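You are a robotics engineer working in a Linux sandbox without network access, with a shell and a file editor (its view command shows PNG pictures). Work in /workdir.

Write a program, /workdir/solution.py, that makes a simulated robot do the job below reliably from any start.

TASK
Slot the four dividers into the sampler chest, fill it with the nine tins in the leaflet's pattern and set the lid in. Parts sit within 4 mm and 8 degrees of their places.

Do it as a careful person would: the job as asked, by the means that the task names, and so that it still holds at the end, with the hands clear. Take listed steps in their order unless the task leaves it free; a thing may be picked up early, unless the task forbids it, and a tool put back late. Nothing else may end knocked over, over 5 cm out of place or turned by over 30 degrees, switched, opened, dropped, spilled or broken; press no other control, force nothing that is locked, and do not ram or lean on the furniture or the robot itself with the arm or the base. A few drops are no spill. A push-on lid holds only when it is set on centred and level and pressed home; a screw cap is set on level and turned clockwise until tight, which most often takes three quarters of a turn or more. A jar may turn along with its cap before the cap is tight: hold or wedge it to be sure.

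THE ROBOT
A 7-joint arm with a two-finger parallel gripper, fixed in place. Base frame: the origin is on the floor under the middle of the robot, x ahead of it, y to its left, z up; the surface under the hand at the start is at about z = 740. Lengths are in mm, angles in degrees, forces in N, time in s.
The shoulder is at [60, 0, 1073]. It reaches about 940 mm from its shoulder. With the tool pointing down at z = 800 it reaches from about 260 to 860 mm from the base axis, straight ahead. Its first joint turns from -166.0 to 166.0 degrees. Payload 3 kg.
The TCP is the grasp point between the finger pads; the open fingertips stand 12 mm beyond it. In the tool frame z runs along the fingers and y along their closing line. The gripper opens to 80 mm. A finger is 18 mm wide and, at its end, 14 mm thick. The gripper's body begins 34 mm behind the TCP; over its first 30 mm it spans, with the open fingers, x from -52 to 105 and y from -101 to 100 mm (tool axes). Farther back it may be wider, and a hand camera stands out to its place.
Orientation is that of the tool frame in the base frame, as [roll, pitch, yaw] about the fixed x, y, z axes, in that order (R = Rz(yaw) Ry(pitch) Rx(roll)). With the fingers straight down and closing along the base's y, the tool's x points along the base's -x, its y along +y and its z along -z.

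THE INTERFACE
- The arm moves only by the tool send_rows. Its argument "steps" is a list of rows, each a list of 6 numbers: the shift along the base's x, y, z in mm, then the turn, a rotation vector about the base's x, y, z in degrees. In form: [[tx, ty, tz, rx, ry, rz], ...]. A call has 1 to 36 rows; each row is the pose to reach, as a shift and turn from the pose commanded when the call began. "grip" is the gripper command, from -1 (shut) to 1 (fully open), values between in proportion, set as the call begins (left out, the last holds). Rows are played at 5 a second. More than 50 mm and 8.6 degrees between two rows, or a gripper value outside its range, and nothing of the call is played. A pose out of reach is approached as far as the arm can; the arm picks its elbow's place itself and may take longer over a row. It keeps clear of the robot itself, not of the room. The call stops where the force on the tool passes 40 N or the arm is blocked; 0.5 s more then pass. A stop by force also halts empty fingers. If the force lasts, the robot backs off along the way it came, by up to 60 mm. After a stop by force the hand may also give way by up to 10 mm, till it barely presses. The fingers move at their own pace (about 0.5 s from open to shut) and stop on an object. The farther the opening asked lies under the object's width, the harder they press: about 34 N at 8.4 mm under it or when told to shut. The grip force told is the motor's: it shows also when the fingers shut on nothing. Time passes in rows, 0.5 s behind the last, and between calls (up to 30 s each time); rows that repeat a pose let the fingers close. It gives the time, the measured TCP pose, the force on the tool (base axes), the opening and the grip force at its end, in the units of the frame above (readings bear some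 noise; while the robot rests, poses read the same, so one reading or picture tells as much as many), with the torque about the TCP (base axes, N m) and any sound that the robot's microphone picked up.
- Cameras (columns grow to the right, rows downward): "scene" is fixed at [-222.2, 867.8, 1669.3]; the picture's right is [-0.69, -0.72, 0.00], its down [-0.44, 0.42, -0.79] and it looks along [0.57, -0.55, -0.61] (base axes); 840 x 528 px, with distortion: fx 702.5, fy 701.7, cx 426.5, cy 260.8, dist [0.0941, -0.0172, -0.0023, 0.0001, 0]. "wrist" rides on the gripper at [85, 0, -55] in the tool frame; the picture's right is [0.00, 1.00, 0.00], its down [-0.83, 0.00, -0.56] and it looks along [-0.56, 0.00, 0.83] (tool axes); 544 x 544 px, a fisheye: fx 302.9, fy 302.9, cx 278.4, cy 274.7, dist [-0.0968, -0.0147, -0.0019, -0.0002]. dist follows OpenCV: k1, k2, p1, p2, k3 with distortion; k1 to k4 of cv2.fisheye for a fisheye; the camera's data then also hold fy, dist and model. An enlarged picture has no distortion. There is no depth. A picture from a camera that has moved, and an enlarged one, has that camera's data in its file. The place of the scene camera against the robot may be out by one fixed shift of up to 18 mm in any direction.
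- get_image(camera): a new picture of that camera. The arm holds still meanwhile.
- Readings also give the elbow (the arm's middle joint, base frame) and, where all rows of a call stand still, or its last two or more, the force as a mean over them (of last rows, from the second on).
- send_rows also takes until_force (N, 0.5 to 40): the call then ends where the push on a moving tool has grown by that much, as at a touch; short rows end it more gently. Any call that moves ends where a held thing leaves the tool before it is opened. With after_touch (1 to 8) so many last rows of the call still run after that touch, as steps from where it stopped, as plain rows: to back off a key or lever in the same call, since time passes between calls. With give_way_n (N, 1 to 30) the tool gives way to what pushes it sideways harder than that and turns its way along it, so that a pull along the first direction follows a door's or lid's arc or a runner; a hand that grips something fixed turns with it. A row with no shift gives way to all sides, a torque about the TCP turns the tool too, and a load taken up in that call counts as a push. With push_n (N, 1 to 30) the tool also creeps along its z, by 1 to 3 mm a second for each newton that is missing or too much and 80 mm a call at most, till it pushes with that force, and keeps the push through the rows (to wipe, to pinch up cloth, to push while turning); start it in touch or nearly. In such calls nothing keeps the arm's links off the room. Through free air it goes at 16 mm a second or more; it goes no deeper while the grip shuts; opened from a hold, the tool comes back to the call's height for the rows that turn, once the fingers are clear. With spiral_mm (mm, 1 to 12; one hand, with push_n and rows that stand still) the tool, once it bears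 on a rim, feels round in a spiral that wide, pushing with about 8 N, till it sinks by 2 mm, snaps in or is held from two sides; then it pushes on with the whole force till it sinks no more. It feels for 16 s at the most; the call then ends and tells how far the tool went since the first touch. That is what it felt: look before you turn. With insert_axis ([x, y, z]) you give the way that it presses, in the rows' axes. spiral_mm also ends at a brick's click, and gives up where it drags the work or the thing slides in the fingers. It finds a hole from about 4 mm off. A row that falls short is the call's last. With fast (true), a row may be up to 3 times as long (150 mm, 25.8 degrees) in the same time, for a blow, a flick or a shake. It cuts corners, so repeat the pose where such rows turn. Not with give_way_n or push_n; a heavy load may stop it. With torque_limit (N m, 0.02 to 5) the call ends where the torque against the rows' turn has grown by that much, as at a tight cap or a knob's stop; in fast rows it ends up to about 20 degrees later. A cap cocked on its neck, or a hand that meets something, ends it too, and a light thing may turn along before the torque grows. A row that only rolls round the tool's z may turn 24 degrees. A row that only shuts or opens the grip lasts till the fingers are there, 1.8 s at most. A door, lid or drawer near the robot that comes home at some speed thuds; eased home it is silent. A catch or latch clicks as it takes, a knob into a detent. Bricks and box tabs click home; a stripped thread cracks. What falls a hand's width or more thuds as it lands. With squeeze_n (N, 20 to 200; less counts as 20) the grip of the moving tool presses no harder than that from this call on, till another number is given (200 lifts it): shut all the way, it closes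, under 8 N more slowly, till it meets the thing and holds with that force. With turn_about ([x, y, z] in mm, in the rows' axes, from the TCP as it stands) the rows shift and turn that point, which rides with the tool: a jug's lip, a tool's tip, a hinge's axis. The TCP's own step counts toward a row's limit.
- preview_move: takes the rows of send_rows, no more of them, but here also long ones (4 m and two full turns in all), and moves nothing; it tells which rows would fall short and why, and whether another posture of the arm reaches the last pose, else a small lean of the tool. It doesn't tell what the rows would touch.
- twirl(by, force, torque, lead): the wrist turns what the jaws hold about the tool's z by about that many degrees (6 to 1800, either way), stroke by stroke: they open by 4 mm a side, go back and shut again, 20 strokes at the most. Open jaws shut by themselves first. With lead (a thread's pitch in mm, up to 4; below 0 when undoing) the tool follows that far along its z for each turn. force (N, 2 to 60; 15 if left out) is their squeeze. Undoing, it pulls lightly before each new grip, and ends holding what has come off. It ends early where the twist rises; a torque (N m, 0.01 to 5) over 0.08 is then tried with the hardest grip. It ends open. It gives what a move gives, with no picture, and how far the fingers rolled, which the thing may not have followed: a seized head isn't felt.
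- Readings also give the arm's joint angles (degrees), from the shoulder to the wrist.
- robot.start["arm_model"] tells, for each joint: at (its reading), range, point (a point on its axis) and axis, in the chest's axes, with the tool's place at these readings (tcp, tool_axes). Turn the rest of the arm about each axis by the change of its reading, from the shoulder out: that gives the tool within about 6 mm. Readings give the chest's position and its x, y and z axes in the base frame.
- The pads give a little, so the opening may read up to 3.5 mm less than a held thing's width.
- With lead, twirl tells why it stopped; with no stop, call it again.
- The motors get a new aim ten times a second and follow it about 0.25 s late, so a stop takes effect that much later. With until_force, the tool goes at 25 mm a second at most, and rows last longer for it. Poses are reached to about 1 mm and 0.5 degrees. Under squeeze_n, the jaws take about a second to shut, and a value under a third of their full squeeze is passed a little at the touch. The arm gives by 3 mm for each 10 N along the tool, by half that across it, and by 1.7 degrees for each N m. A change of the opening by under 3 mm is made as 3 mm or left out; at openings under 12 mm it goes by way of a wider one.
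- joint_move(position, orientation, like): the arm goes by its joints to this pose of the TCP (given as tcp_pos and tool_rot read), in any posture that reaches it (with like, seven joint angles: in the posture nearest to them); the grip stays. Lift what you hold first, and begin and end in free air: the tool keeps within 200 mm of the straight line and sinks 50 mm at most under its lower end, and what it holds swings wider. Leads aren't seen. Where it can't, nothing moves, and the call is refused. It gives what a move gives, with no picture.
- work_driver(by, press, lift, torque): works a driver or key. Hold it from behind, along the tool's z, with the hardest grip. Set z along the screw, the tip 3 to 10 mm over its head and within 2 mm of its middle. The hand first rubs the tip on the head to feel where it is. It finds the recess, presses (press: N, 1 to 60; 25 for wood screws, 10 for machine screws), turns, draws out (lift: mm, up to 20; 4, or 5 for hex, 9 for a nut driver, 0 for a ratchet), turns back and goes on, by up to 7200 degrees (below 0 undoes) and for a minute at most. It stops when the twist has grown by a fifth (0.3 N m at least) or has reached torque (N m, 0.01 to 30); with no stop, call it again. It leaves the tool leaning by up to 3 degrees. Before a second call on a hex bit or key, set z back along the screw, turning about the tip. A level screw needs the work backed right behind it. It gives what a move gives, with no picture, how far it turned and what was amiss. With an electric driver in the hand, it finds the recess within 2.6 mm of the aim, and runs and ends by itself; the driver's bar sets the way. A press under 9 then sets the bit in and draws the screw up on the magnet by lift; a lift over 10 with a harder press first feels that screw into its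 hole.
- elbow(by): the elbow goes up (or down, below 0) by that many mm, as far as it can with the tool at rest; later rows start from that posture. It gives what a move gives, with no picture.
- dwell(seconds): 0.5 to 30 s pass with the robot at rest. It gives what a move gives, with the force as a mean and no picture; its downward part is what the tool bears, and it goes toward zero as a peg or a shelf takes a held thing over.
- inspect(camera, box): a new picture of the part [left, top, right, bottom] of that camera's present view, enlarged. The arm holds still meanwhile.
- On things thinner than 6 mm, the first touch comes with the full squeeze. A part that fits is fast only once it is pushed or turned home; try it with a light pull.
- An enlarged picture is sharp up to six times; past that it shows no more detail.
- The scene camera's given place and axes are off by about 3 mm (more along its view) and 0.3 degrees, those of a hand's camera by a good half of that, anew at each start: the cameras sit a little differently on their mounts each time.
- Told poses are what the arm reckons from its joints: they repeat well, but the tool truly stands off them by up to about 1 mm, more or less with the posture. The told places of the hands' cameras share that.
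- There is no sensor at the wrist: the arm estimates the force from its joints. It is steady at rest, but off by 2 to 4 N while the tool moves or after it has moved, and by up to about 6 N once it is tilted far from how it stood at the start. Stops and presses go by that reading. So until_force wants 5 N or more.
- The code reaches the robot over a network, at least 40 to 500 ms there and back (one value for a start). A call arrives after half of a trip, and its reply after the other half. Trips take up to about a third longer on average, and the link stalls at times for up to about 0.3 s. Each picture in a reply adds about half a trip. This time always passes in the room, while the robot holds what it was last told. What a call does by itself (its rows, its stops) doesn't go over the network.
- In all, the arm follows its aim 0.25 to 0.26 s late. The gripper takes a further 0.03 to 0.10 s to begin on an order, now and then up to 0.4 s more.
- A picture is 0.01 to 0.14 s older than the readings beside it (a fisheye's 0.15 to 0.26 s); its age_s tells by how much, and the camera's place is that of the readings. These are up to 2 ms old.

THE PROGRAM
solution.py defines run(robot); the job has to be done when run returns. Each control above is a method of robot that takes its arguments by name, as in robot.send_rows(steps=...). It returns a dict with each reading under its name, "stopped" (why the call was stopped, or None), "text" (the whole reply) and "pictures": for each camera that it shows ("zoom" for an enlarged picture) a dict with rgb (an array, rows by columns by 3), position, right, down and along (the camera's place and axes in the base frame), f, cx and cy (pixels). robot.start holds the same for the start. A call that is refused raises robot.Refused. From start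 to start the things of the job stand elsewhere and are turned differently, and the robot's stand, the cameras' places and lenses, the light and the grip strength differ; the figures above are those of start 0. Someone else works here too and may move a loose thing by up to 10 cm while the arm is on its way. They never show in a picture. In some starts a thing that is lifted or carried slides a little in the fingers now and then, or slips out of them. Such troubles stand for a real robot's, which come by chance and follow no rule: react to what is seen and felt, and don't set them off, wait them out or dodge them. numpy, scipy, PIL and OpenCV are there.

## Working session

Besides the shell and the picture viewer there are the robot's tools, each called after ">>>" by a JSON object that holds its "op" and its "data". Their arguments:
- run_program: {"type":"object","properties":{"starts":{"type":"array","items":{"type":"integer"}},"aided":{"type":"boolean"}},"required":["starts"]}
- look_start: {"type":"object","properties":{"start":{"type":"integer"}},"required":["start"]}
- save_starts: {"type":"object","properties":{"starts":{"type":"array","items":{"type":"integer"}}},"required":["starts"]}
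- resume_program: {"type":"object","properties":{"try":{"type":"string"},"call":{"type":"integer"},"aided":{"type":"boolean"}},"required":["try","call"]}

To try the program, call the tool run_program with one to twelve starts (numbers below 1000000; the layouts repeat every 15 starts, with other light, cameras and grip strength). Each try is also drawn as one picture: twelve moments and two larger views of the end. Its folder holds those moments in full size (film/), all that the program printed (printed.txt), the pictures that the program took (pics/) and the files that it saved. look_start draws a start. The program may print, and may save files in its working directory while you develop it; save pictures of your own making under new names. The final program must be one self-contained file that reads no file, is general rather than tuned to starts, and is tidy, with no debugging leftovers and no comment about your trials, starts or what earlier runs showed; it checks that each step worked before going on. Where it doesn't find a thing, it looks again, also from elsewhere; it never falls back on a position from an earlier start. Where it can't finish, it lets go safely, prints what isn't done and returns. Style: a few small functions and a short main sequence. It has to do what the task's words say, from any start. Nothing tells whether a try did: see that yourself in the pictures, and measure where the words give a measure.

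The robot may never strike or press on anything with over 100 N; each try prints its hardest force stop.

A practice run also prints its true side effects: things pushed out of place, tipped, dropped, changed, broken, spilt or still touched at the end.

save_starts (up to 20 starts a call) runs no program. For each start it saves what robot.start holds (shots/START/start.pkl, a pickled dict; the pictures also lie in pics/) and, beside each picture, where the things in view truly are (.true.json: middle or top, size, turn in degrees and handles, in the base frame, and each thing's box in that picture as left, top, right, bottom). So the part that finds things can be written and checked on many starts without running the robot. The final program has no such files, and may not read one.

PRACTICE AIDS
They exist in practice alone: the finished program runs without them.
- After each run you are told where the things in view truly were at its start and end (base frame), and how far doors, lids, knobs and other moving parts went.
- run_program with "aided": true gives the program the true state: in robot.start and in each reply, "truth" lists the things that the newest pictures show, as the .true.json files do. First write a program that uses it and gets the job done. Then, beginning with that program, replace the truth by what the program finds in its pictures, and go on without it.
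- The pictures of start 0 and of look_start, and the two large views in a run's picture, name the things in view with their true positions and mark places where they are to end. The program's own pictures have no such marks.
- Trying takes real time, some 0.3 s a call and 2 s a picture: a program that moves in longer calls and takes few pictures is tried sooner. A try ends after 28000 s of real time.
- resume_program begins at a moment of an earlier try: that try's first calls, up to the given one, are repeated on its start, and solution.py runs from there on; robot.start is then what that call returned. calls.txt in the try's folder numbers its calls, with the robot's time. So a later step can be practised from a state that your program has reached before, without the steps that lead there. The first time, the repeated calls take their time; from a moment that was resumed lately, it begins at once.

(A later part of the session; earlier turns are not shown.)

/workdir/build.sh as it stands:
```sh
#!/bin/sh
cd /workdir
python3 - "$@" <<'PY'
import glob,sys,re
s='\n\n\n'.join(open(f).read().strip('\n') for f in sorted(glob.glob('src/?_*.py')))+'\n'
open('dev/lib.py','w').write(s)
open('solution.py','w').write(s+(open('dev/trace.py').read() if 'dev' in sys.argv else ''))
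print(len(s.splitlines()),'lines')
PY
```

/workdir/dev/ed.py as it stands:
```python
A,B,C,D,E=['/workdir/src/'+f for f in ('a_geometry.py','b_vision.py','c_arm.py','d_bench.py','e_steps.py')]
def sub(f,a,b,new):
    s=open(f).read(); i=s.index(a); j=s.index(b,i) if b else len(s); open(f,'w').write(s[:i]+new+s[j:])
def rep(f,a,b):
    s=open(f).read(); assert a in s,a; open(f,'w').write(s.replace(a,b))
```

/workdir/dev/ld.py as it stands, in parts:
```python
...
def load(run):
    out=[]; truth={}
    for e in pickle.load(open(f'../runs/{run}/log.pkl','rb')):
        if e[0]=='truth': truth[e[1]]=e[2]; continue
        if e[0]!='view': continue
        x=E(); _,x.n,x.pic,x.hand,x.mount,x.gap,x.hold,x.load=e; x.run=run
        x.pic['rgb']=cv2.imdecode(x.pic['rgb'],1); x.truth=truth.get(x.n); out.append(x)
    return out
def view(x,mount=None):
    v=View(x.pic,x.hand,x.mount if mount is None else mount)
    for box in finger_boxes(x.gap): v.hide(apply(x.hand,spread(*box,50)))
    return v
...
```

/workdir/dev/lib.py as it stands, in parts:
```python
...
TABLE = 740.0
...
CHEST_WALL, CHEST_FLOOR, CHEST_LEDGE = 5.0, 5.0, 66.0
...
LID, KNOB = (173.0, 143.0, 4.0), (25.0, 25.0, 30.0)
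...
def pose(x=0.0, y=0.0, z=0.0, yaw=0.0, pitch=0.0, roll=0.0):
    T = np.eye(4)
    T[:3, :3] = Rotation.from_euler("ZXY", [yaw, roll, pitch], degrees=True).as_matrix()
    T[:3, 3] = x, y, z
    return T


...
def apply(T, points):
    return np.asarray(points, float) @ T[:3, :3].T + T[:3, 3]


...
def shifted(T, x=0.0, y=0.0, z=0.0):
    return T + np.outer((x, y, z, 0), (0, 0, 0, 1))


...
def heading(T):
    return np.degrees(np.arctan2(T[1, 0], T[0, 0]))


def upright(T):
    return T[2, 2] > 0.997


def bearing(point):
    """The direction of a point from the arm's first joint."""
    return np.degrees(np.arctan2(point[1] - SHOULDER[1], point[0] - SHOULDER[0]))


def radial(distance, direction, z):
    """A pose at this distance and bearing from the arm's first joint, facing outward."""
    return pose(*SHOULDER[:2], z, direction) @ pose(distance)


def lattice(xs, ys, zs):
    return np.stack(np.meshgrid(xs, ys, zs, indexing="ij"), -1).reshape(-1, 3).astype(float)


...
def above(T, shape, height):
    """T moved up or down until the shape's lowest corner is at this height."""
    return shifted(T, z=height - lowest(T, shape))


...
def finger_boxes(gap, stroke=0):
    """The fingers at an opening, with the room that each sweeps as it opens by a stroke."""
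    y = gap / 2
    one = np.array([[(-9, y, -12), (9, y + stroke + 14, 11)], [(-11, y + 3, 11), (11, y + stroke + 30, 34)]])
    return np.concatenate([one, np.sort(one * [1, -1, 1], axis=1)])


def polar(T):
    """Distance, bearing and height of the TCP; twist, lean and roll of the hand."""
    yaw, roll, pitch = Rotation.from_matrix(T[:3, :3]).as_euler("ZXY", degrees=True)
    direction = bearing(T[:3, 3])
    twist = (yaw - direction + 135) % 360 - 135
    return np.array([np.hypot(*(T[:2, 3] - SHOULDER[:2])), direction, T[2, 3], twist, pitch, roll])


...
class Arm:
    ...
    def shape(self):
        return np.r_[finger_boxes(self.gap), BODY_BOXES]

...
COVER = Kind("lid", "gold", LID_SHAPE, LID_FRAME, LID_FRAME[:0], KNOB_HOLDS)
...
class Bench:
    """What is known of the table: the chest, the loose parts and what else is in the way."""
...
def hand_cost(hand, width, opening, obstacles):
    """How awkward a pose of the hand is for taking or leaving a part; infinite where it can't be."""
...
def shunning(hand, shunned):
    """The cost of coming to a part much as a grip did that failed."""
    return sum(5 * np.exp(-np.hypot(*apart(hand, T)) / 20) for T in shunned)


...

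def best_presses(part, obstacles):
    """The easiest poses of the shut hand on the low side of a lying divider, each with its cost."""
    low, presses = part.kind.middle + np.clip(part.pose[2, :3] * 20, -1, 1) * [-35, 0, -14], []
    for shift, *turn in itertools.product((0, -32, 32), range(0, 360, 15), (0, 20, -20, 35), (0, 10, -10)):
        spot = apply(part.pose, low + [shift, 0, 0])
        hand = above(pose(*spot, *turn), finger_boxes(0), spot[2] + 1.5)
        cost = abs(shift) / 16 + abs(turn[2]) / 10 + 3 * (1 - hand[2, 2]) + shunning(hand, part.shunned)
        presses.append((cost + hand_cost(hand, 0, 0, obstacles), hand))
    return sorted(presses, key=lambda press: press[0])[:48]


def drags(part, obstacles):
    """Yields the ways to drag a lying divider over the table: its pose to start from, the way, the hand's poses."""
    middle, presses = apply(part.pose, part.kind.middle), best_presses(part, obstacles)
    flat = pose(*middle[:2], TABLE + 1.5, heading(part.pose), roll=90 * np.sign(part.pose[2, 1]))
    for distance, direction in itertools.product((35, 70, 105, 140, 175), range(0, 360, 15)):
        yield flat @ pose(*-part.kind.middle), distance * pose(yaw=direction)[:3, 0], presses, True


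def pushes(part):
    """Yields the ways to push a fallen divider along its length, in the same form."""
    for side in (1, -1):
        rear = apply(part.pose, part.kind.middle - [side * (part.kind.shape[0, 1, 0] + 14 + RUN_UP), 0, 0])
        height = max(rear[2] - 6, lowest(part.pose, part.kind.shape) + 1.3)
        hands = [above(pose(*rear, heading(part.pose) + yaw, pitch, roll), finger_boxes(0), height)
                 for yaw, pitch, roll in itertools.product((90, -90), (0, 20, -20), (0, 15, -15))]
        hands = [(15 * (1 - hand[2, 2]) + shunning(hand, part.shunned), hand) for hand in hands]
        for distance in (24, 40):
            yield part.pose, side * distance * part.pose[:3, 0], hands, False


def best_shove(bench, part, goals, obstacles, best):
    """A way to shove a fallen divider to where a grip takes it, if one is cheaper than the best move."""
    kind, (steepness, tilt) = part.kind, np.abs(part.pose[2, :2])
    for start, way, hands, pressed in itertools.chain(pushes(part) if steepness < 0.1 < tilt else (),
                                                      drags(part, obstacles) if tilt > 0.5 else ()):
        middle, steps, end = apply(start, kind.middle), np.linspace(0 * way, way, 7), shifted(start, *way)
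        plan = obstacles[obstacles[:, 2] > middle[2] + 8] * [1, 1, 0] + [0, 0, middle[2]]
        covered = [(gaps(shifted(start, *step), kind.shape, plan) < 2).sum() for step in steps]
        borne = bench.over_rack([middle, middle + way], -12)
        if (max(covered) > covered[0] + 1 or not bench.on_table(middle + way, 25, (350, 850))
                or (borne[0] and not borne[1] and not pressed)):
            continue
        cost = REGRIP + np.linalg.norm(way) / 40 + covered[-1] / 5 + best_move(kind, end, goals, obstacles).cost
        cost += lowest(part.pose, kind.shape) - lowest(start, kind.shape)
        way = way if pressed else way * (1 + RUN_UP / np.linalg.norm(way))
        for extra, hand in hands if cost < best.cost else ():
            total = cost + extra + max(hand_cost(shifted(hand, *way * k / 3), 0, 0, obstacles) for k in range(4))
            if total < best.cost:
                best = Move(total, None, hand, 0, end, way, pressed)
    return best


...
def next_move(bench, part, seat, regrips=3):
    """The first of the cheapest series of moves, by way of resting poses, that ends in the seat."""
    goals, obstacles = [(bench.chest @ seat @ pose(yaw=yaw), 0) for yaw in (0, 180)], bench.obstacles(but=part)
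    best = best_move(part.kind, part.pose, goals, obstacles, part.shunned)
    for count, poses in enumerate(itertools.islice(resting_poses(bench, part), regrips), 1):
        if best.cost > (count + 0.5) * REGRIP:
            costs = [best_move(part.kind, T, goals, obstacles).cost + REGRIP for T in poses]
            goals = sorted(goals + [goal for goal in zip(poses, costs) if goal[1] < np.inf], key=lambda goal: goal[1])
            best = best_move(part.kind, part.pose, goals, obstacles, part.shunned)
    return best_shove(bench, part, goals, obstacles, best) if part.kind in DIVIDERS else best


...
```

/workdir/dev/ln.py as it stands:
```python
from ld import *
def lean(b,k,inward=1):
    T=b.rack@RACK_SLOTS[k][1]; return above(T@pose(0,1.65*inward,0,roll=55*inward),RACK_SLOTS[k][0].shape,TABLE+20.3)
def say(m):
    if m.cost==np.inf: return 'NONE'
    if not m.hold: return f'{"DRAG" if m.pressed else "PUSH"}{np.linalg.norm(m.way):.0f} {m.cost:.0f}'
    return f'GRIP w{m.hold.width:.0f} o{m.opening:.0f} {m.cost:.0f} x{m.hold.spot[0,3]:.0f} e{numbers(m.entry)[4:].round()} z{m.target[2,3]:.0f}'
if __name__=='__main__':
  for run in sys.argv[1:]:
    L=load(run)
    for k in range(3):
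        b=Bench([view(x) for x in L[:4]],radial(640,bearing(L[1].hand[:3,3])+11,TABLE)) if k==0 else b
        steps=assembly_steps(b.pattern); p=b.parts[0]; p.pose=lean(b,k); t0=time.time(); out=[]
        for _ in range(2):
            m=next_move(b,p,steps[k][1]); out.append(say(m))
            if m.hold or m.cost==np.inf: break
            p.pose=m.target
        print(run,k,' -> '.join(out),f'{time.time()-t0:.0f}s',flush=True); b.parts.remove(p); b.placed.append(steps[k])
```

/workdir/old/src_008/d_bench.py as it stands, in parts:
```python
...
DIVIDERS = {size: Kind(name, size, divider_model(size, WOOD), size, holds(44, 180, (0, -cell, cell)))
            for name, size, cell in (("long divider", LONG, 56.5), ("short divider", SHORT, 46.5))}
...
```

>>> {"op": "run_program", "data": {"starts": [3000,3001,3002,3003,3004,3005,3006,3007,3008,3013]}}

```text
start 3000: the program ran to its end; ended at 468 s after 265 calls; force stops 0; side effects: none; picture: runs/034_start3000/film.png
truly, at the start (base frame, mm): sampler chest middle [590.0, 199.0, 776.0], turned -82.0 degrees; long divider middle [537.0, 431.0, 774.0], turned -92.0 degrees; short divider middle [457.0, 433.0, 774.0], turned -92.0 degrees; long divider middle [577.0, 429.0, 774.0], turned -92.0 degrees; short divider middle [497.0, 432.0, 774.0], turned -92.0 degrees; sampler tin middle [768.0, 95.0, 769.0], turned -6.0 degrees; sampler tin middle [451.0, -35.0, 769.0], turned 129.0 degrees; sampler tin middle [576.0, -282.0, 769.0], turned -25.0 degrees; sampler tin middle [581.0, -112.0, 769.0], turned -23.0 degrees; sampler tin middle [657.0, -43.0, 769.0], turned -166.0 degrees; sampler tin middle [552.0, -198.0, 769.0], turned -74.0 degrees; sampler tin middle [688.0, -268.0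, 769.0], turned -114.0 degrees; sampler tin middle [565.0, 37.0, 769.0], turned -142.0 degrees; sampler tin middle [749.0, -122.0, 769.0], turned -150.0 degrees; chest lid middle [725.0, 471.0, 755.0], turned -47.0 degrees; divider stand middle [517.0, 431.0, 751.0], turned -92.0 degrees
truly, at the end (base frame, mm): sampler chest middle [590.0, 200.0, 776.0], turned -82.0 degrees; long divider middle [567.0, 197.0, 771.0], turned -82.0 degrees; short divider middle [594.0, 172.0, 771.0], turned -172.0 degrees; long divider middle [613.0, 203.0, 771.0], turned -82.0 degrees; short divider middle [586.0, 228.0, 771.0], turned -172.0 degrees; sampler tin middle [551.0, 137.0, 774.0], turned -83.0 degrees; sampler tin middle [597.0, 144.0, 774.0], turned 98.0 degrees; sampler tin middle [537.0, 249.0, 774.0], turned 98.0 degrees; sampler tin middle [636.0, 205.0, 774.0], turned -83.0 degrees; sampler tin middle [591.0, 200.0, 774.0], turned -83.0 degrees; sampler tin middle [583.0, 256.0, 774.0], turned 98.0 degrees; sampler tin middle [643.0, 150.0, 774.0], turned -82.0 degrees; sampler tin middle [544.0, 193.0, 774.0], turned -83.0 degrees; sampler tin middle [627.0, 260.0, 774.0], turned -82.0 degrees; chest lid middle [591.0, 200.0, 820.0], turned 98.0 degrees; divider stand middle [517.0, 431.0, 751.0], turned -92.0 degrees
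The chest is assembled.

start 3001: the program ran to its end; ended at 526 s after 288 calls; force stops 0; side effects: none; picture: runs/034_start3001/film.png
truly, at the start (base frame, mm): sampler chest middle [535.0, 615.0, 776.0], turned -149.0 degrees; long divider middle [204.0, 700.0, 774.0], turned -35.0 degrees; short divider middle [159.0, 634.0, 774.0], turned -35.0 degrees; long divider middle [227.0, 732.0, 774.0], turned -35.0 degrees; short divider middle [181.0, 667.0, 774.0], turned -35.0 degrees; sampler tin middle [709.0, 370.0, 769.0], turned -23.0 degrees; sampler tin middle [628.0, 315.0, 769.0], turned -134.0 degrees; sampler tin middle [605.0, 435.0, 769.0], turned 95.0 degrees; sampler tin middle [662.0, 479.0, 769.0], turned 131.0 degrees; sampler tin middle [484.0, 299.0, 769.0], turned 20.0 degrees; sampler tin middle [757.0, 496.0, 769.0], turned -52.0 degrees; sampler tin middle [411.0, 403.0, 769.0], turned -140.0 degrees; sampler tin middle [566.0, 230.0, 769.0], turned 174.0 degrees; sampler tin middle [364.0, 530.0, 769.0], turned 20.0 degrees; chest lid middle [380.0, 803.0, 755.0], turned 179.0 degrees; divider stand middle [193.0, 683.0, 751.0], turned -35.0 degrees
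truly, at the end (base frame, mm): sampler chest middle [537.0, 616.0, 776.0], turned -148.0 degrees; long divider middle [549.0, 596.0, 771.0], turned -148.0 degrees; short divider middle [561.0, 631.0, 771.0], turned -58.0 degrees; long divider middle [525.0, 635.0, 771.0], turned -148.0 degrees; short divider middle [513.0, 601.0, 771.0], turned -58.0 degrees; sampler tin middle [611.0, 606.0, 774.0], turned -148.0 degrees; sampler tin middle [512.0, 655.0, 774.0], turned 36.0 degrees; sampler tin middle [513.0, 547.0, 774.0], turned 31.0 degrees; sampler tin middle [585.0, 646.0, 774.0], turned 32.0 degrees; sampler tin middle [537.0, 615.0, 774.0], turned 32.0 degrees; sampler tin middle [563.0, 576.0, 774.0], turned 31.0 degrees; sampler tin middle [561.0, 686.0, 774.0], turned 31.0 degrees; sampler tin middle [488.0, 586.0, 774.0], turned -148.0 degrees; sampler tin middle [465.0, 625.0, 774.0], turned 31.0 degrees; chest lid middle [537.0, 616.0, 820.0], turned -148.0 degrees; leaflet middle [702.0, 816.0, 873.0], turned -45.0 degrees
green tin: it left the fingers
The chest is assembled.

start 3002: the program ran to its end; ended at 655 s after 346 calls; force stops 0; side effects: none; picture: runs/034_start3002/film.png
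truly, at the start (base frame, mm): sampler chest middle [408.0, 613.0, 776.0], turned -171.0 degrees; long divider middle [81.0, 659.0, 774.0], turned -43.0 degrees; short divider middle [26.0, 600.0, 774.0], turned -43.0 degrees; long divider middle [108.0, 688.0, 774.0], turned -43.0 degrees; short divider middle [54.0, 630.0, 774.0], turned -43.0 degrees; sampler tin middle [453.0, 274.0, 769.0], turned 6.0 degrees; sampler tin middle [266.0, 474.0, 769.0], turned -119.0 degrees; sampler tin middle [455.0, 413.0, 769.0], turned 172.0 degrees; sampler tin middle [672.0, 218.0, 769.0], turned 176.0 degrees; sampler tin middle [360.0, 256.0, 769.0], turned -116.0 degrees; sampler tin middle [550.0, 164.0, 769.0], turned -176.0 degrees; sampler tin middle [582.0, 317.0, 769.0], turned -61.0 degrees; sampler tin middle [566.0, 467.0, 769.0], turned -40.0 degrees; sampler tin middle [316.0, 356.0, 769.0], turned -139.0 degrees; chest lid middle [261.0, 826.0, 755.0], turned 132.0 degrees; divider stand middle [67.0, 644.0, 751.0], turned -43.0 degrees
truly, at the end (base frame, mm): sampler chest middle [409.0, 613.0, 776.0], turned -171.0 degrees; long divider middle [413.0, 590.0, 771.0], turned -171.0 degrees; short divider middle [437.0, 618.0, 771.0], turned -81.0 degrees; long divider middle [406.0, 636.0, 771.0], turned -171.0 degrees; short divider middle [381.0, 608.0, 771.0], turned -81.0 degrees; sampler tin middle [346.0, 649.0, 774.0], turned 9.0 degrees; sampler tin middle [466.0, 622.0, 774.0], turned -171.0 degrees; sampler tin middle [360.0, 558.0, 774.0], turned -171.0 degrees; sampler tin middle [353.0, 606.0, 774.0], turned -170.0 degrees; sampler tin middle [473.0, 577.0, 774.0], turned 9.0 degrees; sampler tin middle [402.0, 659.0, 774.0], turned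 8.0 degrees; sampler tin middle [458.0, 667.0, 774.0], turned 9.0 degrees; sampler tin middle [416.0, 568.0, 774.0], turned -170.0 degrees; sampler tin middle [409.0, 614.0, 774.0], turned -170.0 degrees; chest lid middle [410.0, 614.0, 820.0], turned 9.0 degrees; leaflet middle [583.0, 801.0, 873.0], turned -46.0 degrees
red tin: it left the fingers
yellow tin: it left the fingers
The chest is assembled.

start 3003: the program ran to its end; ended at 486 s after 265 calls; force stops 0; side effects: none; picture: runs/034_start3003/film.png
truly, at the start (base frame, mm): sampler chest middle [417.0, 472.0, 776.0], turned -45.0 degrees; long divider middle [146.0, 612.0, 774.0], turned -16.0 degrees; short divider middle [124.0, 535.0, 774.0], turned -16.0 degrees; long divider middle [157.0, 651.0, 774.0], turned -16.0 degrees; short divider middle [135.0, 573.0, 774.0], turned -16.0 degrees; sampler tin middle [792.0, 351.0, 769.0], turned 69.0 degrees; sampler tin middle [644.0, 466.0, 769.0], turned 137.0 degrees; sampler tin middle [536.0, 281.0, 769.0], turned -41.0 degrees; sampler tin middle [687.0, 275.0, 769.0], turned 81.0 degrees; sampler tin middle [485.0, 330.0, 769.0], turned 34.0 degrees; sampler tin middle [488.0, 144.0, 769.0], turned 95.0 degrees; sampler tin middle [550.0, 385.0, 769.0], turned -94.0 degrees; sampler tin middle [267.0, 454.0, 769.0], turned 130.0 degrees; sampler tin middle [523.0, 563.0, 769.0], turned -107.0 degrees; chest lid middle [293.0, 742.0, 755.0], turned 141.0 degrees
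truly, at the end (base frame, mm): sampler chest middle [417.0, 474.0, 776.0], turned -45.0 degrees; long divider middle [401.0, 458.0, 771.0], turned -45.0 degrees; short divider middle [438.0, 454.0, 771.0], turned -135.0 degrees; long divider middle [434.0, 490.0, 771.0], turned -45.0 degrees; short divider middle [398.0, 494.0, 771.0], turned -135.0 degrees; sampler tin middle [424.0, 401.0, 774.0], turned 135.0 degrees; sampler tin middle [458.0, 434.0, 774.0], turned 135.0 degrees; sampler tin middle [490.0, 467.0, 774.0], turned 135.0 degrees; sampler tin middle [450.0, 506.0, 774.0], turned 135.0 degrees; sampler tin middle [417.0, 474.0, 774.0], turned -45.0 degrees; sampler tin middle [378.0, 513.0, 774.0], turned 135.0 degrees; sampler tin middle [344.0, 481.0, 774.0], turned -45.0 degrees; sampler tin middle [384.0, 441.0, 774.0], turned 135.0 degrees; sampler tin middle [411.0, 544.0, 774.0], turned -45.0 degrees; chest lid middle [418.0, 474.0, 820.0], turned 135.0 degrees; divider stand middle [140.0, 593.0, 751.0], turned -16.0 degrees
The chest is assembled.

start 3004: the program ran to its end; ended at 481 s after 265 calls; force stops 0; side effects: none; picture: runs/034_start3004/film.png
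truly, at the start (base frame, mm): sampler chest middle [391.0, 502.0, 776.0], turned -40.0 degrees; long divider middle [96.0, 661.0, 774.0], turned -36.0 degrees; short divider middle [48.0, 596.0, 774.0], turned -36.0 degrees; long divider middle [119.0, 693.0, 774.0], turned -36.0 degrees; short divider middle [72.0, 628.0, 774.0], turned -36.0 degrees; sampler tin middle [587.0, 470.0, 769.0], turned 171.0 degrees; sampler tin middle [332.0, 363.0, 769.0], turned 117.0 degrees; sampler tin middle [744.0, 328.0, 769.0], turned 120.0 degrees; sampler tin middle [535.0, 404.0, 769.0], turned 166.0 degrees; sampler tin middle [657.0, 419.0, 769.0], turned -180.0 degrees; sampler tin middle [515.0, 210.0, 769.0], turned -16.0 degrees; sampler tin middle [230.0, 453.0, 769.0], turned 29.0 degrees; sampler tin middle [687.0, 163.0, 769.0], turned 19.0 degrees; sampler tin middle [482.0, 665.0, 769.0], turned -107.0 degrees; chest lid middle [272.0, 755.0, 755.0], turned 82.0 degrees
truly, at the end (base frame, mm): sampler chest middle [391.0, 504.0, 776.0], turned -39.0 degrees; long divider middle [376.0, 486.0, 771.0], turned -40.0 degrees; short divider middle [412.0, 486.0, 771.0], turned -129.0 degrees; long divider middle [406.0, 522.0, 771.0], turned -40.0 degrees; short divider middle [369.0, 522.0, 771.0], turned -129.0 degrees; sampler tin middle [392.0, 504.0, 774.0], turned 141.0 degrees; sampler tin middle [362.0, 468.0, 774.0], turned 141.0 degrees; sampler tin middle [464.0, 504.0, 774.0], turned 140.0 degrees; sampler tin middle [435.0, 468.0, 774.0], turned 141.0 degrees; sampler tin middle [377.0, 576.0, 774.0], turned 141.0 degrees; sampler tin middle [421.0, 539.0, 774.0], turned -41.0 degrees; sampler tin middle [318.0, 504.0, 774.0], turned 141.0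 degrees; sampler tin middle [348.0, 539.0, 774.0], turned 140.0 degrees; sampler tin middle [405.0, 432.0, 774.0], turned -40.0 degrees; chest lid middle [391.0, 504.0, 820.0], turned -40.0 degrees; leaflet middle [599.0, 781.0, 873.0], turned -44.0 degrees
The chest is assembled.

start 3005: the program ran to its end; ended at 534 s after 289 calls; force stops 0; side effects: none; picture: runs/034_start3005/film.png
truly, at the start (base frame, mm): sampler chest middle [508.0, 407.0, 776.0], turned -154.0 degrees; long divider middle [176.0, 533.0, 774.0], turned -33.0 degrees; short divider middle [132.0, 466.0, 774.0], turned -33.0 degrees; long divider middle [197.0, 566.0, 774.0], turned -33.0 degrees; short divider middle [154.0, 499.0, 774.0], turned -33.0 degrees; sampler tin middle [629.0, 169.0, 769.0], turned 69.0 degrees; sampler tin middle [547.0, 207.0, 769.0], turned -55.0 degrees; sampler tin middle [779.0, 63.0, 769.0], turned 158.0 degrees; sampler tin middle [572.0, 30.0, 769.0], turned -145.0 degrees; sampler tin middle [793.0, 261.0, 769.0], turned -146.0 degrees; sampler tin middle [487.0, 80.0, 769.0], turned -47.0 degrees; sampler tin middle [326.0, 267.0, 769.0], turned -100.0 degrees; sampler tin middle [445.0, 234.0, 769.0], turned 3.0 degrees; sampler tin middle [655.0, 273.0, 769.0], turned 118.0 degrees; chest lid middle [401.0, 701.0, 755.0], turned 9.0 degrees; divider stand middle [165.0, 516.0, 751.0], turned -33.0 degrees
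truly, at the end (base frame, mm): sampler chest middle [508.0, 408.0, 776.0], turned -154.0 degrees; long divider middle [518.0, 387.0, 771.0], turned -154.0 degrees; short divider middle [533.0, 421.0, 771.0], turned -64.0 degrees; long divider middle [498.0, 429.0, 771.0], turned -154.0 degrees; short divider middle [483.0, 396.0, 771.0], turned -64.0 degrees; sampler tin middle [438.0, 423.0, 774.0], turned -153.0 degrees; sampler tin middle [458.0, 383.0, 774.0], turned -154.0 degrees; sampler tin middle [537.0, 475.0, 774.0], turned -153.0 degrees; sampler tin middle [488.0, 450.0, 774.0], turned -153.0 degrees; sampler tin middle [580.0, 391.0, 774.0], turned -153.0 degrees; sampler tin middle [559.0, 433.0, 774.0], turned 26.0 degrees; sampler tin middle [477.0, 341.0, 774.0], turned -154.0 degrees; sampler tin middle [530.0, 367.0, 774.0], turned 27.0 degrees; sampler tin middle [508.0, 409.0, 774.0], turned 27.0 degrees; chest lid middle [509.0, 408.0, 820.0], turned 26.0 degrees; leaflet middle [748.0, 573.0, 873.0], turned -46.0 degrees
red tin: the fingers shut to 0.0 mm
The chest is assembled.

start 3006: the program ran to its end; ended at 587 s after 291 calls; force stops 0; side effects: none; picture: runs/034_start3006/film.png
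truly, at the start (base frame, mm): sampler chest middle [601.0, -383.0, 776.0], turned 123.0 degrees; long divider middle [737.0, -133.0, 774.0], turned -106.0 degrees; short divider middle [661.0, -110.0, 774.0], turned -106.0 degrees; long divider middle [776.0, -144.0, 774.0], turned -106.0 degrees; short divider middle [699.0, -122.0, 774.0], turned -106.0 degrees; sampler tin middle [474.0, -243.0, 769.0], turned -163.0 degrees; sampler tin middle [577.0, -181.0, 769.0], turned -117.0 degrees; sampler tin middle [402.0, -318.0, 769.0], turned -36.0 degrees; sampler tin middle [218.0, -546.0, 769.0], turned 96.0 degrees; sampler tin middle [605.0, -680.0, 769.0], turned 156.0 degrees; sampler tin middle [321.0, -470.0, 769.0], turned 16.0 degrees; sampler tin middle [410.0, -426.0, 769.0], turned -135.0 degrees; sampler tin middle [299.0, -582.0, 769.0], turned -165.0 degrees; sampler tin middle [448.0, -643.0, 769.0], turned -42.0 degrees; chest lid middle [856.0, -280.0, 755.0], turned -44.0 degrees
truly, at the end (base frame, mm): sampler chest middle [598.0, -390.0, 776.0], turned 121.0 degrees; long divider middle [578.0, -402.0, 771.0], turned 121.0 degrees; short divider middle [613.0, -414.0, 771.0], turned -149.0 degrees; long divider middle [618.0, -377.0, 771.0], turned 121.0 degrees; short divider middle [583.0, -365.0, 771.0], turned -149.0 degrees; sampler tin middle [598.0, -389.0, 774.0], turned -59.0 degrees; sampler tin middle [558.0, -412.0, 774.0], turned 123.0 degrees; sampler tin middle [667.0, -414.0, 774.0], turned -59.0 degrees; sampler tin middle [570.0, -341.0, 774.0], turned 120.0 degrees; sampler tin middle [588.0, -463.0, 774.0], turned -59.0 degrees; sampler tin middle [625.0, -439.0, 774.0], turned -59.0 degrees; sampler tin middle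 [529.0, -365.0, 774.0], turned 121.0 degrees; sampler tin middle [638.0, -366.0, 774.0], turned -59.0 degrees; sampler tin middle [611.0, -317.0, 774.0], turned -59.0 degrees; chest lid middle [599.0, -390.0, 820.0], turned 121.0 degrees; divider stand middle [718.0, -127.0, 751.0], turned -106.0 degrees
yellow tin: it catches on its way in
The chest is assembled.

start 3007: the program ran to its end; ended at 548 s after 284 calls; force stops 0; side effects: none; picture: runs/034_start3007/film.png
truly, at the start (base frame, mm): sampler chest middle [408.0, 465.0, 776.0], turned -42.0 degrees; long divider middle [200.0, 609.0, 774.0], turned -18.0 degrees; short divider middle [175.0, 533.0, 774.0], turned -18.0 degrees; long divider middle [212.0, 647.0, 774.0], turned -18.0 degrees; short divider middle [187.0, 571.0, 774.0], turned -18.0 degrees; sampler tin middle [551.0, 157.0, 769.0], turned -79.0 degrees; sampler tin middle [432.0, 273.0, 769.0], turned 93.0 degrees; sampler tin middle [652.0, 358.0, 769.0], turned 79.0 degrees; sampler tin middle [285.0, 390.0, 769.0], turned -90.0 degrees; sampler tin middle [607.0, 74.0, 769.0], turned 31.0 degrees; sampler tin middle [575.0, 415.0, 769.0], turned -57.0 degrees; sampler tin middle [637.0, 479.0, 769.0], turned -86.0 degrees; sampler tin middle [668.0, 217.0, 769.0], turned -57.0 degrees; sampler tin middle [537.0, 594.0, 769.0], turned 11.0 degrees; chest lid middle [366.0, 725.0, 755.0], turned -46.0 degrees; divider stand middle [194.0, 590.0, 751.0], turned -18.0 degrees
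truly, at the end (base frame, mm): sampler chest middle [409.0, 466.0, 776.0], turned -41.0 degrees; long divider middle [394.0, 449.0, 771.0], turned -41.0 degrees; short divider middle [431.0, 447.0, 771.0], turned -131.0 degrees; long divider middle [425.0, 484.0, 771.0], turned -41.0 degrees; short divider middle [388.0, 485.0, 771.0], turned -131.0 degrees; sampler tin middle [397.0, 538.0, 774.0], turned -41.0 degrees; sampler tin middle [367.0, 503.0, 774.0], turned 139.0 degrees; sampler tin middle [483.0, 464.0, 774.0], turned 139.0 degrees; sampler tin middle [451.0, 428.0, 774.0], turned -41.0 degrees; sampler tin middle [410.0, 465.0, 774.0], turned 139.0 degrees; sampler tin middle [379.0, 431.0, 774.0], turned 139.0 degrees; sampler tin middle [336.0, 468.0, 774.0], turned 139.0 degrees; sampler tin middle [441.0, 501.0, 774.0], turned -40.0 degrees; sampler tin middle [422.0, 394.0, 774.0], turned 138.0 degrees; chest lid middle [409.0, 466.0, 820.0], turned 138.0 degrees; divider stand middle [193.0, 589.0, 751.0], turned -17.0 degrees
yellow tin: it is not where it stood
The chest is assembled.

start 3008: the program ran to its end; ended at 1114 s after 500 calls; force stops 0; side effects: none; picture: runs/034_start3008/film.png
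truly, at the start (base frame, mm): sampler chest middle [476.0, 570.0, 776.0], turned 177.0 degrees; long divider middle [151.0, 689.0, 774.0], turned -35.0 degrees; short divider middle [105.0, 623.0, 774.0], turned -35.0 degrees; long divider middle [174.0, 721.0, 774.0], turned -35.0 degrees; short divider middle [128.0, 656.0, 774.0], turned -35.0 degrees; sampler tin middle [282.0, 498.0, 769.0], turned 173.0 degrees; sampler tin middle [625.0, 413.0, 769.0], turned 137.0 degrees; sampler tin middle [531.0, 336.0, 769.0], turned 113.0 degrees; sampler tin middle [608.0, 283.0, 769.0], turned 129.0 degrees; sampler tin middle [676.0, 340.0, 769.0], turned 13.0 degrees; sampler tin middle [721.0, 417.0, 769.0], turned -85.0 degrees; sampler tin middle [602.0, 162.0, 769.0], turned 9.0 degrees; sampler tin middle [831.0, 310.0, 769.0], turned 168.0 degrees; sampler tin middle [431.0, 324.0, 769.0], turned 164.0 degrees; chest lid middle [307.0, 833.0, 755.0], turned 72.0 degrees
truly, at the end (base frame, mm): sampler chest middle [476.0, 571.0, 776.0], turned 176.0 degrees; long divider middle [474.0, 548.0, 771.0], turned 176.0 degrees; short divider middle [504.0, 570.0, 771.0], turned -94.0 degrees; long divider middle [477.0, 595.0, 771.0], turned 176.0 degrees; short divider middle [447.0, 574.0, 771.0], turned -94.0 degrees; sampler tin middle [423.0, 621.0, 774.0], turned 176.0 degrees; sampler tin middle [419.0, 576.0, 774.0], turned -4.0 degrees; sampler tin middle [416.0, 529.0, 774.0], turned 176.0 degrees; sampler tin middle [480.0, 619.0, 774.0], turned 177.0 degrees; sampler tin middle [529.0, 522.0, 774.0], turned -4.0 degrees; sampler tin middle [532.0, 568.0, 774.0], turned 175.0 degrees; sampler tin middle [535.0, 614.0, 774.0], turned -4.0 degrees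; sampler tin middle [473.0, 525.0, 774.0], turned -4.0 degrees; sampler tin middle [477.0, 572.0, 774.0], turned 176.0 degrees; chest lid middle [310.0, 902.0, 755.0], turned 72.0 degrees; divider stand middle [140.0, 672.0, 751.0], turned -36.0 degrees
lid: the fingers shut to 0.0 mm
lid: no grip takes it from where it lies
lid: no grip takes it from where it lies
lid: no grip takes it from where it lies
lid: no grip takes it from where it lies
lid: no grip takes it from where it lies
lid: no grip takes it from where it lies
lid: no grip takes it from where it lies
lid: no grip takes it from where it lies
lid: no grip takes it from where it lies
lid: no grip takes it from where it lies
lid: no grip takes it from where it lies
lid: no grip takes it from where it lies
lid: no grip takes it from where it lies
Stopped: the lid could not be put in. Not put in: lid

start 3013: the program ran to its end; ended at 473 s after 266 calls; force stops 0; side effects: none; picture: runs/034_start3013/film.png
truly, at the start (base frame, mm): sampler chest middle [220.0, 410.0, 776.0], turned -118.0 degrees; long divider middle [2.0, 655.0, 774.0], turned -45.0 degrees; short divider middle [-54.0, 599.0, 774.0], turned -45.0 degrees; long divider middle [31.0, 684.0, 774.0], turned -45.0 degrees; short divider middle [-26.0, 627.0, 774.0], turned -45.0 degrees; sampler tin middle [663.0, 294.0, 769.0], turned -33.0 degrees; sampler tin middle [24.0, 497.0, 769.0], turned 47.0 degrees; sampler tin middle [293.0, 573.0, 769.0], turned -108.0 degrees; sampler tin middle [460.0, 136.0, 769.0], turned 89.0 degrees; sampler tin middle [551.0, 431.0, 769.0], turned 140.0 degrees; sampler tin middle [369.0, 265.0, 769.0], turned -129.0 degrees; sampler tin middle [591.0, 214.0, 769.0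], turned 178.0 degrees; sampler tin middle [432.0, 338.0, 769.0], turned 176.0 degrees; sampler tin middle [438.0, 476.0, 769.0], turned -64.0 degrees; chest lid middle [79.0, 806.0, 755.0], turned 133.0 degrees
truly, at the end (base frame, mm): sampler chest middle [220.0, 411.0, 776.0], turned -118.0 degrees; long divider middle [240.0, 400.0, 771.0], turned -118.0 degrees; short divider middle [233.0, 436.0, 771.0], turned -29.0 degrees; long divider middle [199.0, 422.0, 771.0], turned -118.0 degrees; short divider middle [206.0, 386.0, 771.0], turned -29.0 degrees; sampler tin middle [221.0, 411.0, 774.0], turned 62.0 degrees; sampler tin middle [179.0, 434.0, 774.0], turned 62.0 degrees; sampler tin middle [234.0, 338.0, 774.0], turned -118.0 degrees; sampler tin middle [192.0, 361.0, 774.0], turned 62.0 degrees; sampler tin middle [153.0, 382.0, 774.0], turned 61.0 degrees; sampler tin middle [261.0, 389.0, 774.0], turned -119.0 degrees; sampler tin middle [206.0, 482.0, 774.0], turned -118.0 degrees; sampler tin middle [247.0, 461.0, 774.0], turned -118.0 degrees; sampler tin middle [288.0, 439.0, 774.0], turned -119.0 degrees; chest lid middle [219.0, 411.0, 820.0], turned -118.0 degrees; divider stand middle [-11.0, 642.0, 751.0], turned -47.0 degrees
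The chest is assembled.
```

View /workdir/runs/034_start3008/film.png

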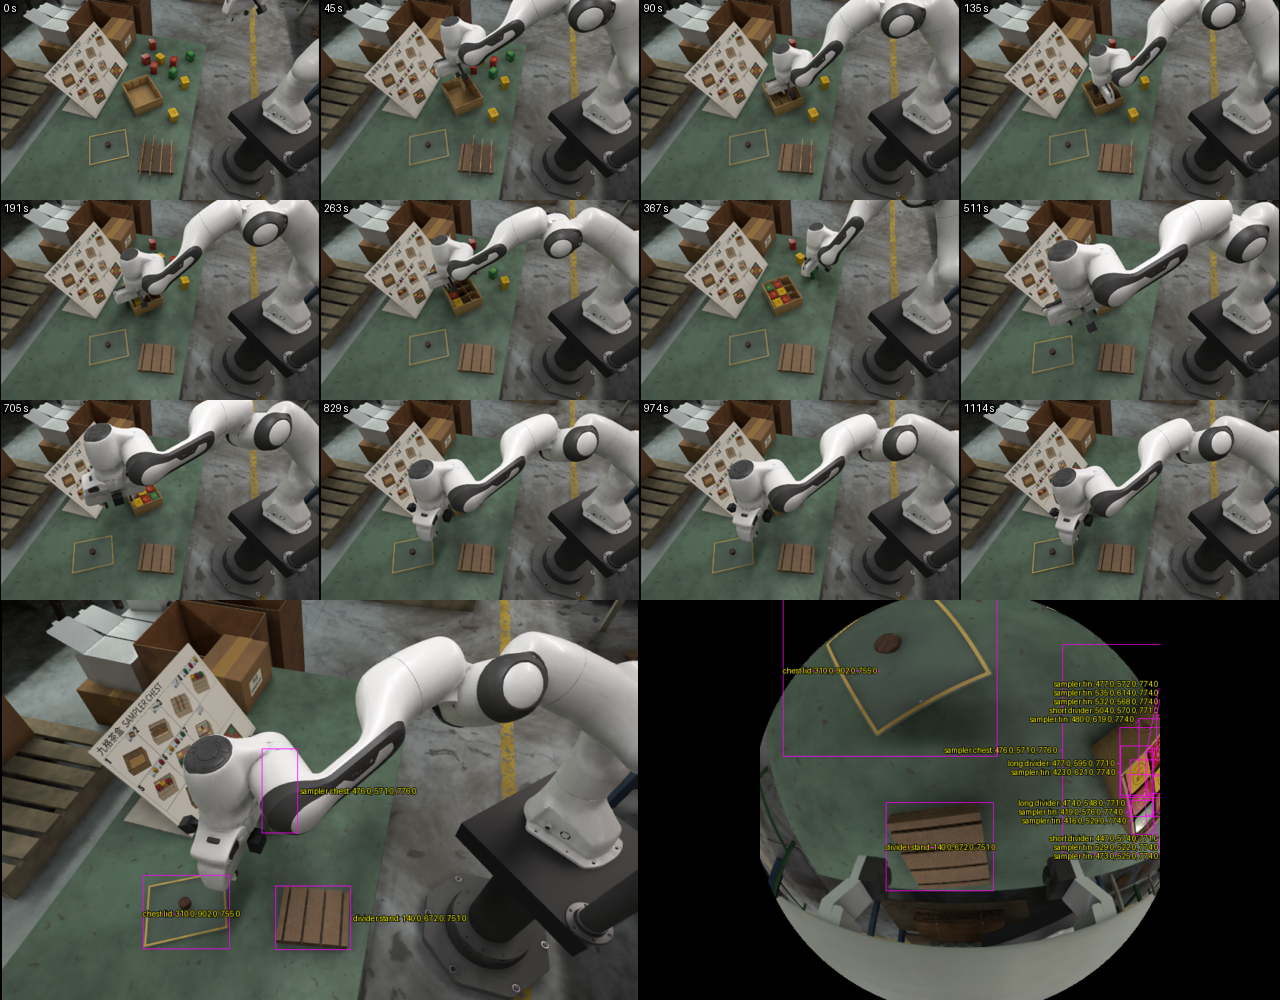

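```bash
cd /workdir; sed -n '250,275p' runs/034_start3008/calls.txt | cut -c1-200; ls runs/034_start3008/pics | grep png | sed -n '40,75p' | tr '\n' ' '; cat dev/seq.py
```

```text
250 469.8 s send_rows
251 470.8 s send_rows
252 471.9 s send_rows
253 473.7 s send_rows
254 475.8 s send_rows
255 483.6 s send_rows
256 483.8 s get_image
257 487.1 s send_rows
258 487.2 s get_image
259 490.6 s send_rows
260 490.7 s get_image
261 493.8 s send_rows
262 494.0 s get_image
263 500.4 s send_rows
264 500.5 s inspect
265 503.6 s send_rows
266 503.8 s inspect
267 507.1 s send_rows
268 507.3 s inspect
269 510.6 s send_rows
270 510.7 s inspect
271 518.4 s send_rows
272 518.6 s inspect
273 527.3 s send_rows
274 534.1 s send_rows
275 534.3 s get_image
249_zoom.png 255_wrist.png 258_zoom.png 268_zoom.png 275_wrist.png 277_zoom.png 288_zoom.png 297_wrist.png 299_wrist.png 301_wrist.png 303_wrist.png 305_zoom.png 307_zoom.png 309_zoom.png 312_zoom.png 314_zoom.png 317_wrist.png 320_wrist.png 322_wrist.png 324_wrist.png 326_zoom.png 328_zoom.png 330_zoom.png 332_zoom.png 335_zoom.png 338_wrist.png 340_wrist.png 342_wrist.png 344_wrist.png 347_zoom.png 349_zoom.png 351_zoom.png 353_zoom.png 355_zoom.png 359_wrist.png 361_wrist.png """seq.py run first count: pictures of a plain run from the call number first on, with the hand's pose"""
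exec(open('pat.py').read().split('ims=[]')[0])
def pics(run):
    calls=[int(l.split()[0]) for l in open(f'../runs/{run}/calls.txt') if l.split()[3] in('get_image','inspect')]
    fs=sorted(glob.glob(f'../runs/{run}/pics/*.png'),key=lambda f:int(os.path.basename(f).split('_')[0]))[2:]; assert len(fs)==len(calls),(len(fs),len(calls))
    return dict(zip(calls,fs))
if __name__=='__main__':
    P=pics(sys.argv[1]); ims=[]
    for n in map(int,sys.argv[2:]):
        v=mk(P[n]); H=v.seat@np.linalg.inv(CAMERA); print(n,os.path.basename(P[n]),H[:3,3].round(),polar(H).round() if 'wrist' in P[n] else '')
        im=cv2.resize(np.clip(v.lens['rgb']*(235/np.percentile(v.lens['rgb'],99.5)),0,255).astype(np.uint8),(300,300),interpolation=cv2.INTER_AREA); cv2.putText(im,str(n),(3,14),0,.5,(255,255,0)); ims.append(im)
    while len(ims)%4: ims.append(0*ims[0])
    cv2.imwrite('/tmp/a.png',np.vstack([np.hstack(ims[k:k+4]) for k in range(0,len(ims),4)])[...,::-1])
```

```bash
cd /workdir/dev; grep -n 'get_image\|inspect' ../runs/034_start3008/calls.txt | sed -n '45,54p'; sed -n '240,256p' ../runs/034_start3008/calls.txt | tr '\n' ';'; python3 - <<'E'
import sys
sys.argv=['seq.py','034_start3008']
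calls=[int(l.split()[0]) for l in open('../runs/034_start3008/calls.txt') if l.split()[3] in('get_image','inspect')]
sys.argv+=[str(c) for c in calls if 243<=c<=273][:12]
exec(open('seq.py').read())
E
```

```text
256:256 483.8 s get_image
258:258 487.2 s get_image
260:260 490.7 s get_image
262:262 494.0 s get_image
264:264 500.5 s inspect
266:266 503.8 s inspect
268:268 507.3 s inspect
270:270 510.7 s inspect
272:272 518.6 s inspect
275:275 534.3 s get_image
240 445.4 s send_rows;241 446.4 s send_rows;242 447.5 s send_rows;243 448.3 s send_rows;244 449.4 s send_rows;245 454.1 s send_rows;246 455.6 s send_rows;247 463.6 s send_rows;248 463.8 s inspect;249 465.8 s send_rows;250 469.8 s send_rows;251 470.8 s send_rows;252 471.9 s send_rows;253 473.7 s send_rows;254 475.8 s send_rows;255 483.6 s send_rows;256 483.8 s get_image;248 288_zoom.png [285. 754. 884.] 
256 297_wrist.png [249. 756. 992.] [779.  76. 992. -77.  -0.  -0.]
258 299_wrist.png [288. 745. 980.] [779.  73. 980.  11.  -0.  -0.]
260 301_wrist.png [ 314.  730. 1000.] [ 773.   71. 1000.   98.    0.   -0.]
262 303_wrist.png [ 282.  735. 1017.] [ 768.   73. 1017.  175.   -0.    0.]
264 305_zoom.png [ 268.  738. 1044.] 
266 307_zoom.png [ 298.  734. 1028.] 
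268 309_zoom.png [ 271.  738. 1012.] 
270 312_zoom.png [ 235.  747. 1024.] 
272 314_zoom.png [271. 758. 912.] 
```

View /tmp/a.png

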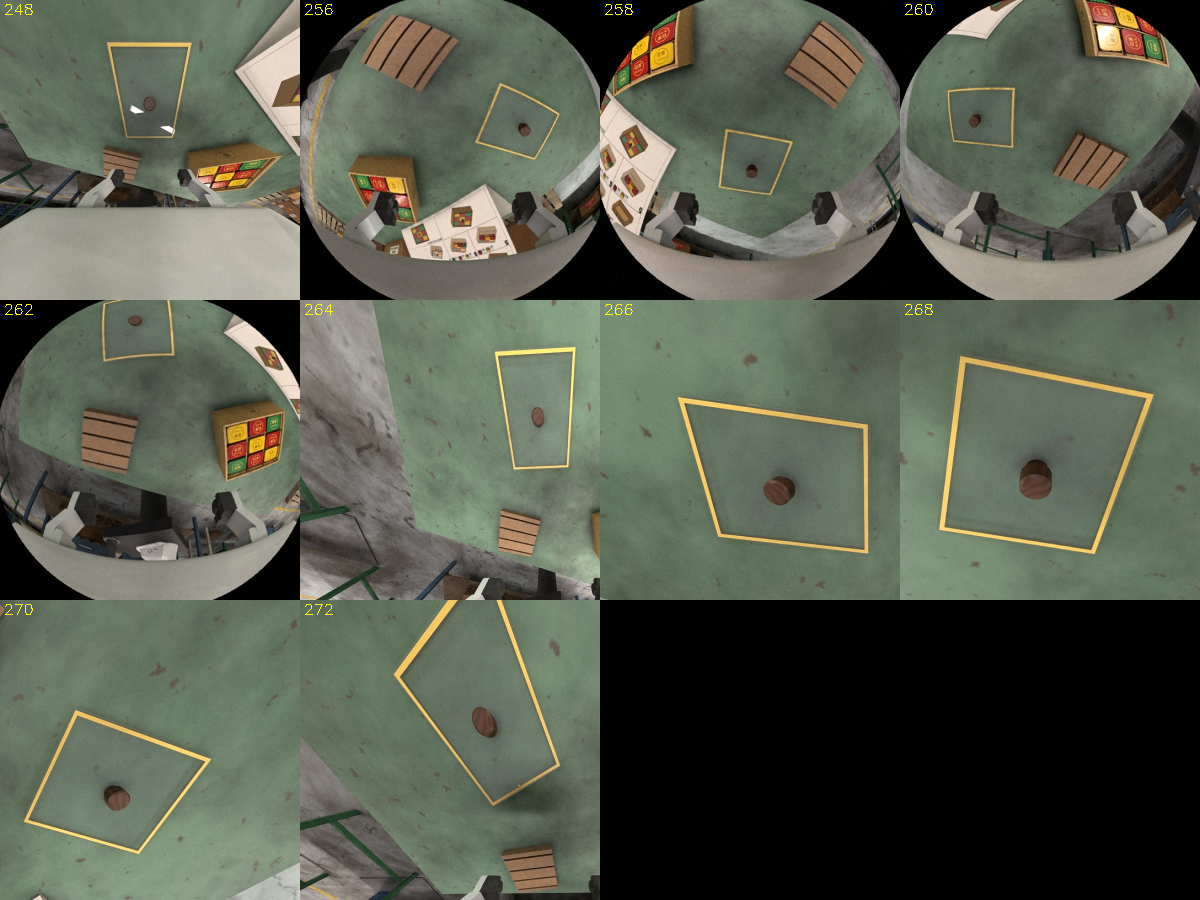

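```bash
cd /workdir; PYTHONPATH=dev python3 - <<'E'
from ed import *
sub(E,'def best_presses(','def pushes(','''def best_presses(part, obstacles):
    """The easiest poses of the shut hand near the lid's edge or on a lying divider's low side, each with its cost."""
    if part.kind is COVER:
        spots = [(0, spot) for spot in lattice((-74, 0, 74), (-59, 0, 59), [LID[2] - 1.5]) if spot[:2].any()]
    else:
        low = part.kind.middle + np.clip(part.pose[2, :3] * 20, -1, 1) * [-35, 0, -14]
        spots = [(abs(shift) / 16, low + [shift, 0, 0]) for shift in (0, -32, 32)]
    presses = []
    for (cost, spot), *turn in itertools.product(spots, range(0, 360, 15), (0, 20, -20, 35, 45), (0, 10, -10)):
        x, y, z = apply(part.pose, spot)
        hand = above(pose(x, y, z, *turn), finger_boxes(0), z + 1.5)
        cost += abs(turn[2]) / 10 + 3 * (1 - hand[2, 2]) + shunning(hand, part.shunned)
        presses.append((cost + hand_cost(hand, 0, 0, obstacles), hand))
    return sorted(presses, key=lambda press: press[0])[:48]


def drags(part, obstacles):
    """Yields the ways to drag a flat part over the table: its pose to start from, the way, the hand's poses."""
    start, presses = part.pose, best_presses(part, obstacles)
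    if part.kind in DIVIDERS:
        flat = pose(*apply(start, part.kind.middle)[:2], TABLE + 1.5, heading(start), roll=90 * np.sign(start[2, 1]))
        start = flat @ pose(*-part.kind.middle)
    for distance, direction in itertools.product((35, 70, 105, 140, 175), range(0, 360, 15)):
        yield start, distance * pose(yaw=direction)[:3, 0], presses, True


''')
sub(E,'def best_shove(','        plan = obstacles','''def shoves(part, obstacles, best):
    """Yields the ways to shove a fallen divider, or the lid where it lies out of reach."""
    steepness, tilt = np.abs(part.pose[2, :2])
    if part.kind in DIVIDERS:
        yield from pushes(part) if steepness < 0.1 < tilt else ()
        yield from drags(part, obstacles) if tilt > 0.5 else ()
    elif part.kind is COVER and best.cost == np.inf and upright(part.pose) and part.pose[2, 3] < TABLE + 4:
        yield from drags(part, obstacles)


def best_shove(bench, part, goals, obstacles, best):
    """A way to shove a part to where a grip takes it, if one is cheaper than the best move."""
    kind = part.kind
    for start, way, hands, pressed in shoves(part, obstacles, best):
        middle, steps, end = apply(start, kind.shape[0].mean(0)), np.linspace(0 * way, way, 7), shifted(start, *way)
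''')
rep(E,"    return best_shove(bench, part, goals, obstacles, best) if part.kind in DIVIDERS else best","    return best_shove(bench, part, goals, obstacles, best)")
E
./build.sh; cd dev; cat > q2.py <<'E'
from ln import *
for run in ('031_start158','031_start159','031_start155','031_start161'):
    L=load(run)
    b=Bench([view(x) for x in L[:4]],radial(640,bearing(L[1].hand[:3,3])+11,TABLE))
    p=[p for p in b.parts if p.kind is COVER][0]; b.parts=[p]; T=p.pose; out=[]
    for d in (30,50,70,100):
      for a in (0,):
        p.pose=shifted(T,*d*radial(0,bearing(T[:3,3])+a,0)[:2,0]); t0=time.time()
        m=next_move(b,p,pose(z=CHEST_LEDGE)); out.append(f'r{polar(p.pose)[0]:.0f}:'+say(m)[:12]+(f' lean{polar(m.entry)[4]:.0f}->r{polar(m.target)[0]:.0f}' if m.entry is not None and not m.hold else '')+f' {time.time()-t0:.0f}s')
    print(run,' | '.join(out),flush=True)
E
python3 q2.py; python3 ln.py 031_start158
```

```text
1450 lines
031_start158 r901:DRAG70 15 lean-20->r831 8s | r921:DRAG105 19 lean20->r816 7s | r941:NONE 7s | r971:NONE 7s
031_start159 r875:GRIP w25 o43 0s | r895:DRAG70 14 lean20->r826 8s | r915:DRAG70 15 lean20->r846 9s | r945:DRAG105 21 lean-20->r841 7s
031_start155 r812:GRIP w25 o43 0s | r832:GRIP w25 o43 0s | r852:GRIP w25 o43 0s | r882:GRIP w25 o43 0s
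031_start161 r855:GRIP w25 o43 0s | r875:GRIP w25 o43 0s | r895:DRAG70 18 lean20->r846 7s | r925:DRAG105 20 lean20->r835 7s
031_start158 0 PUSH30 21 -> GRIP w3 o69 11 x-76 e[ 30. -22.] z745 30s
031_start158 1 PUSH46 18 -> GRIP w3 o43 8 x-56 e[ 22. -35.] z745 20s
031_start158 2 PUSH46 18 -> GRIP w3 o69 8 x-47 e[  0. -22.] z745 32s
```

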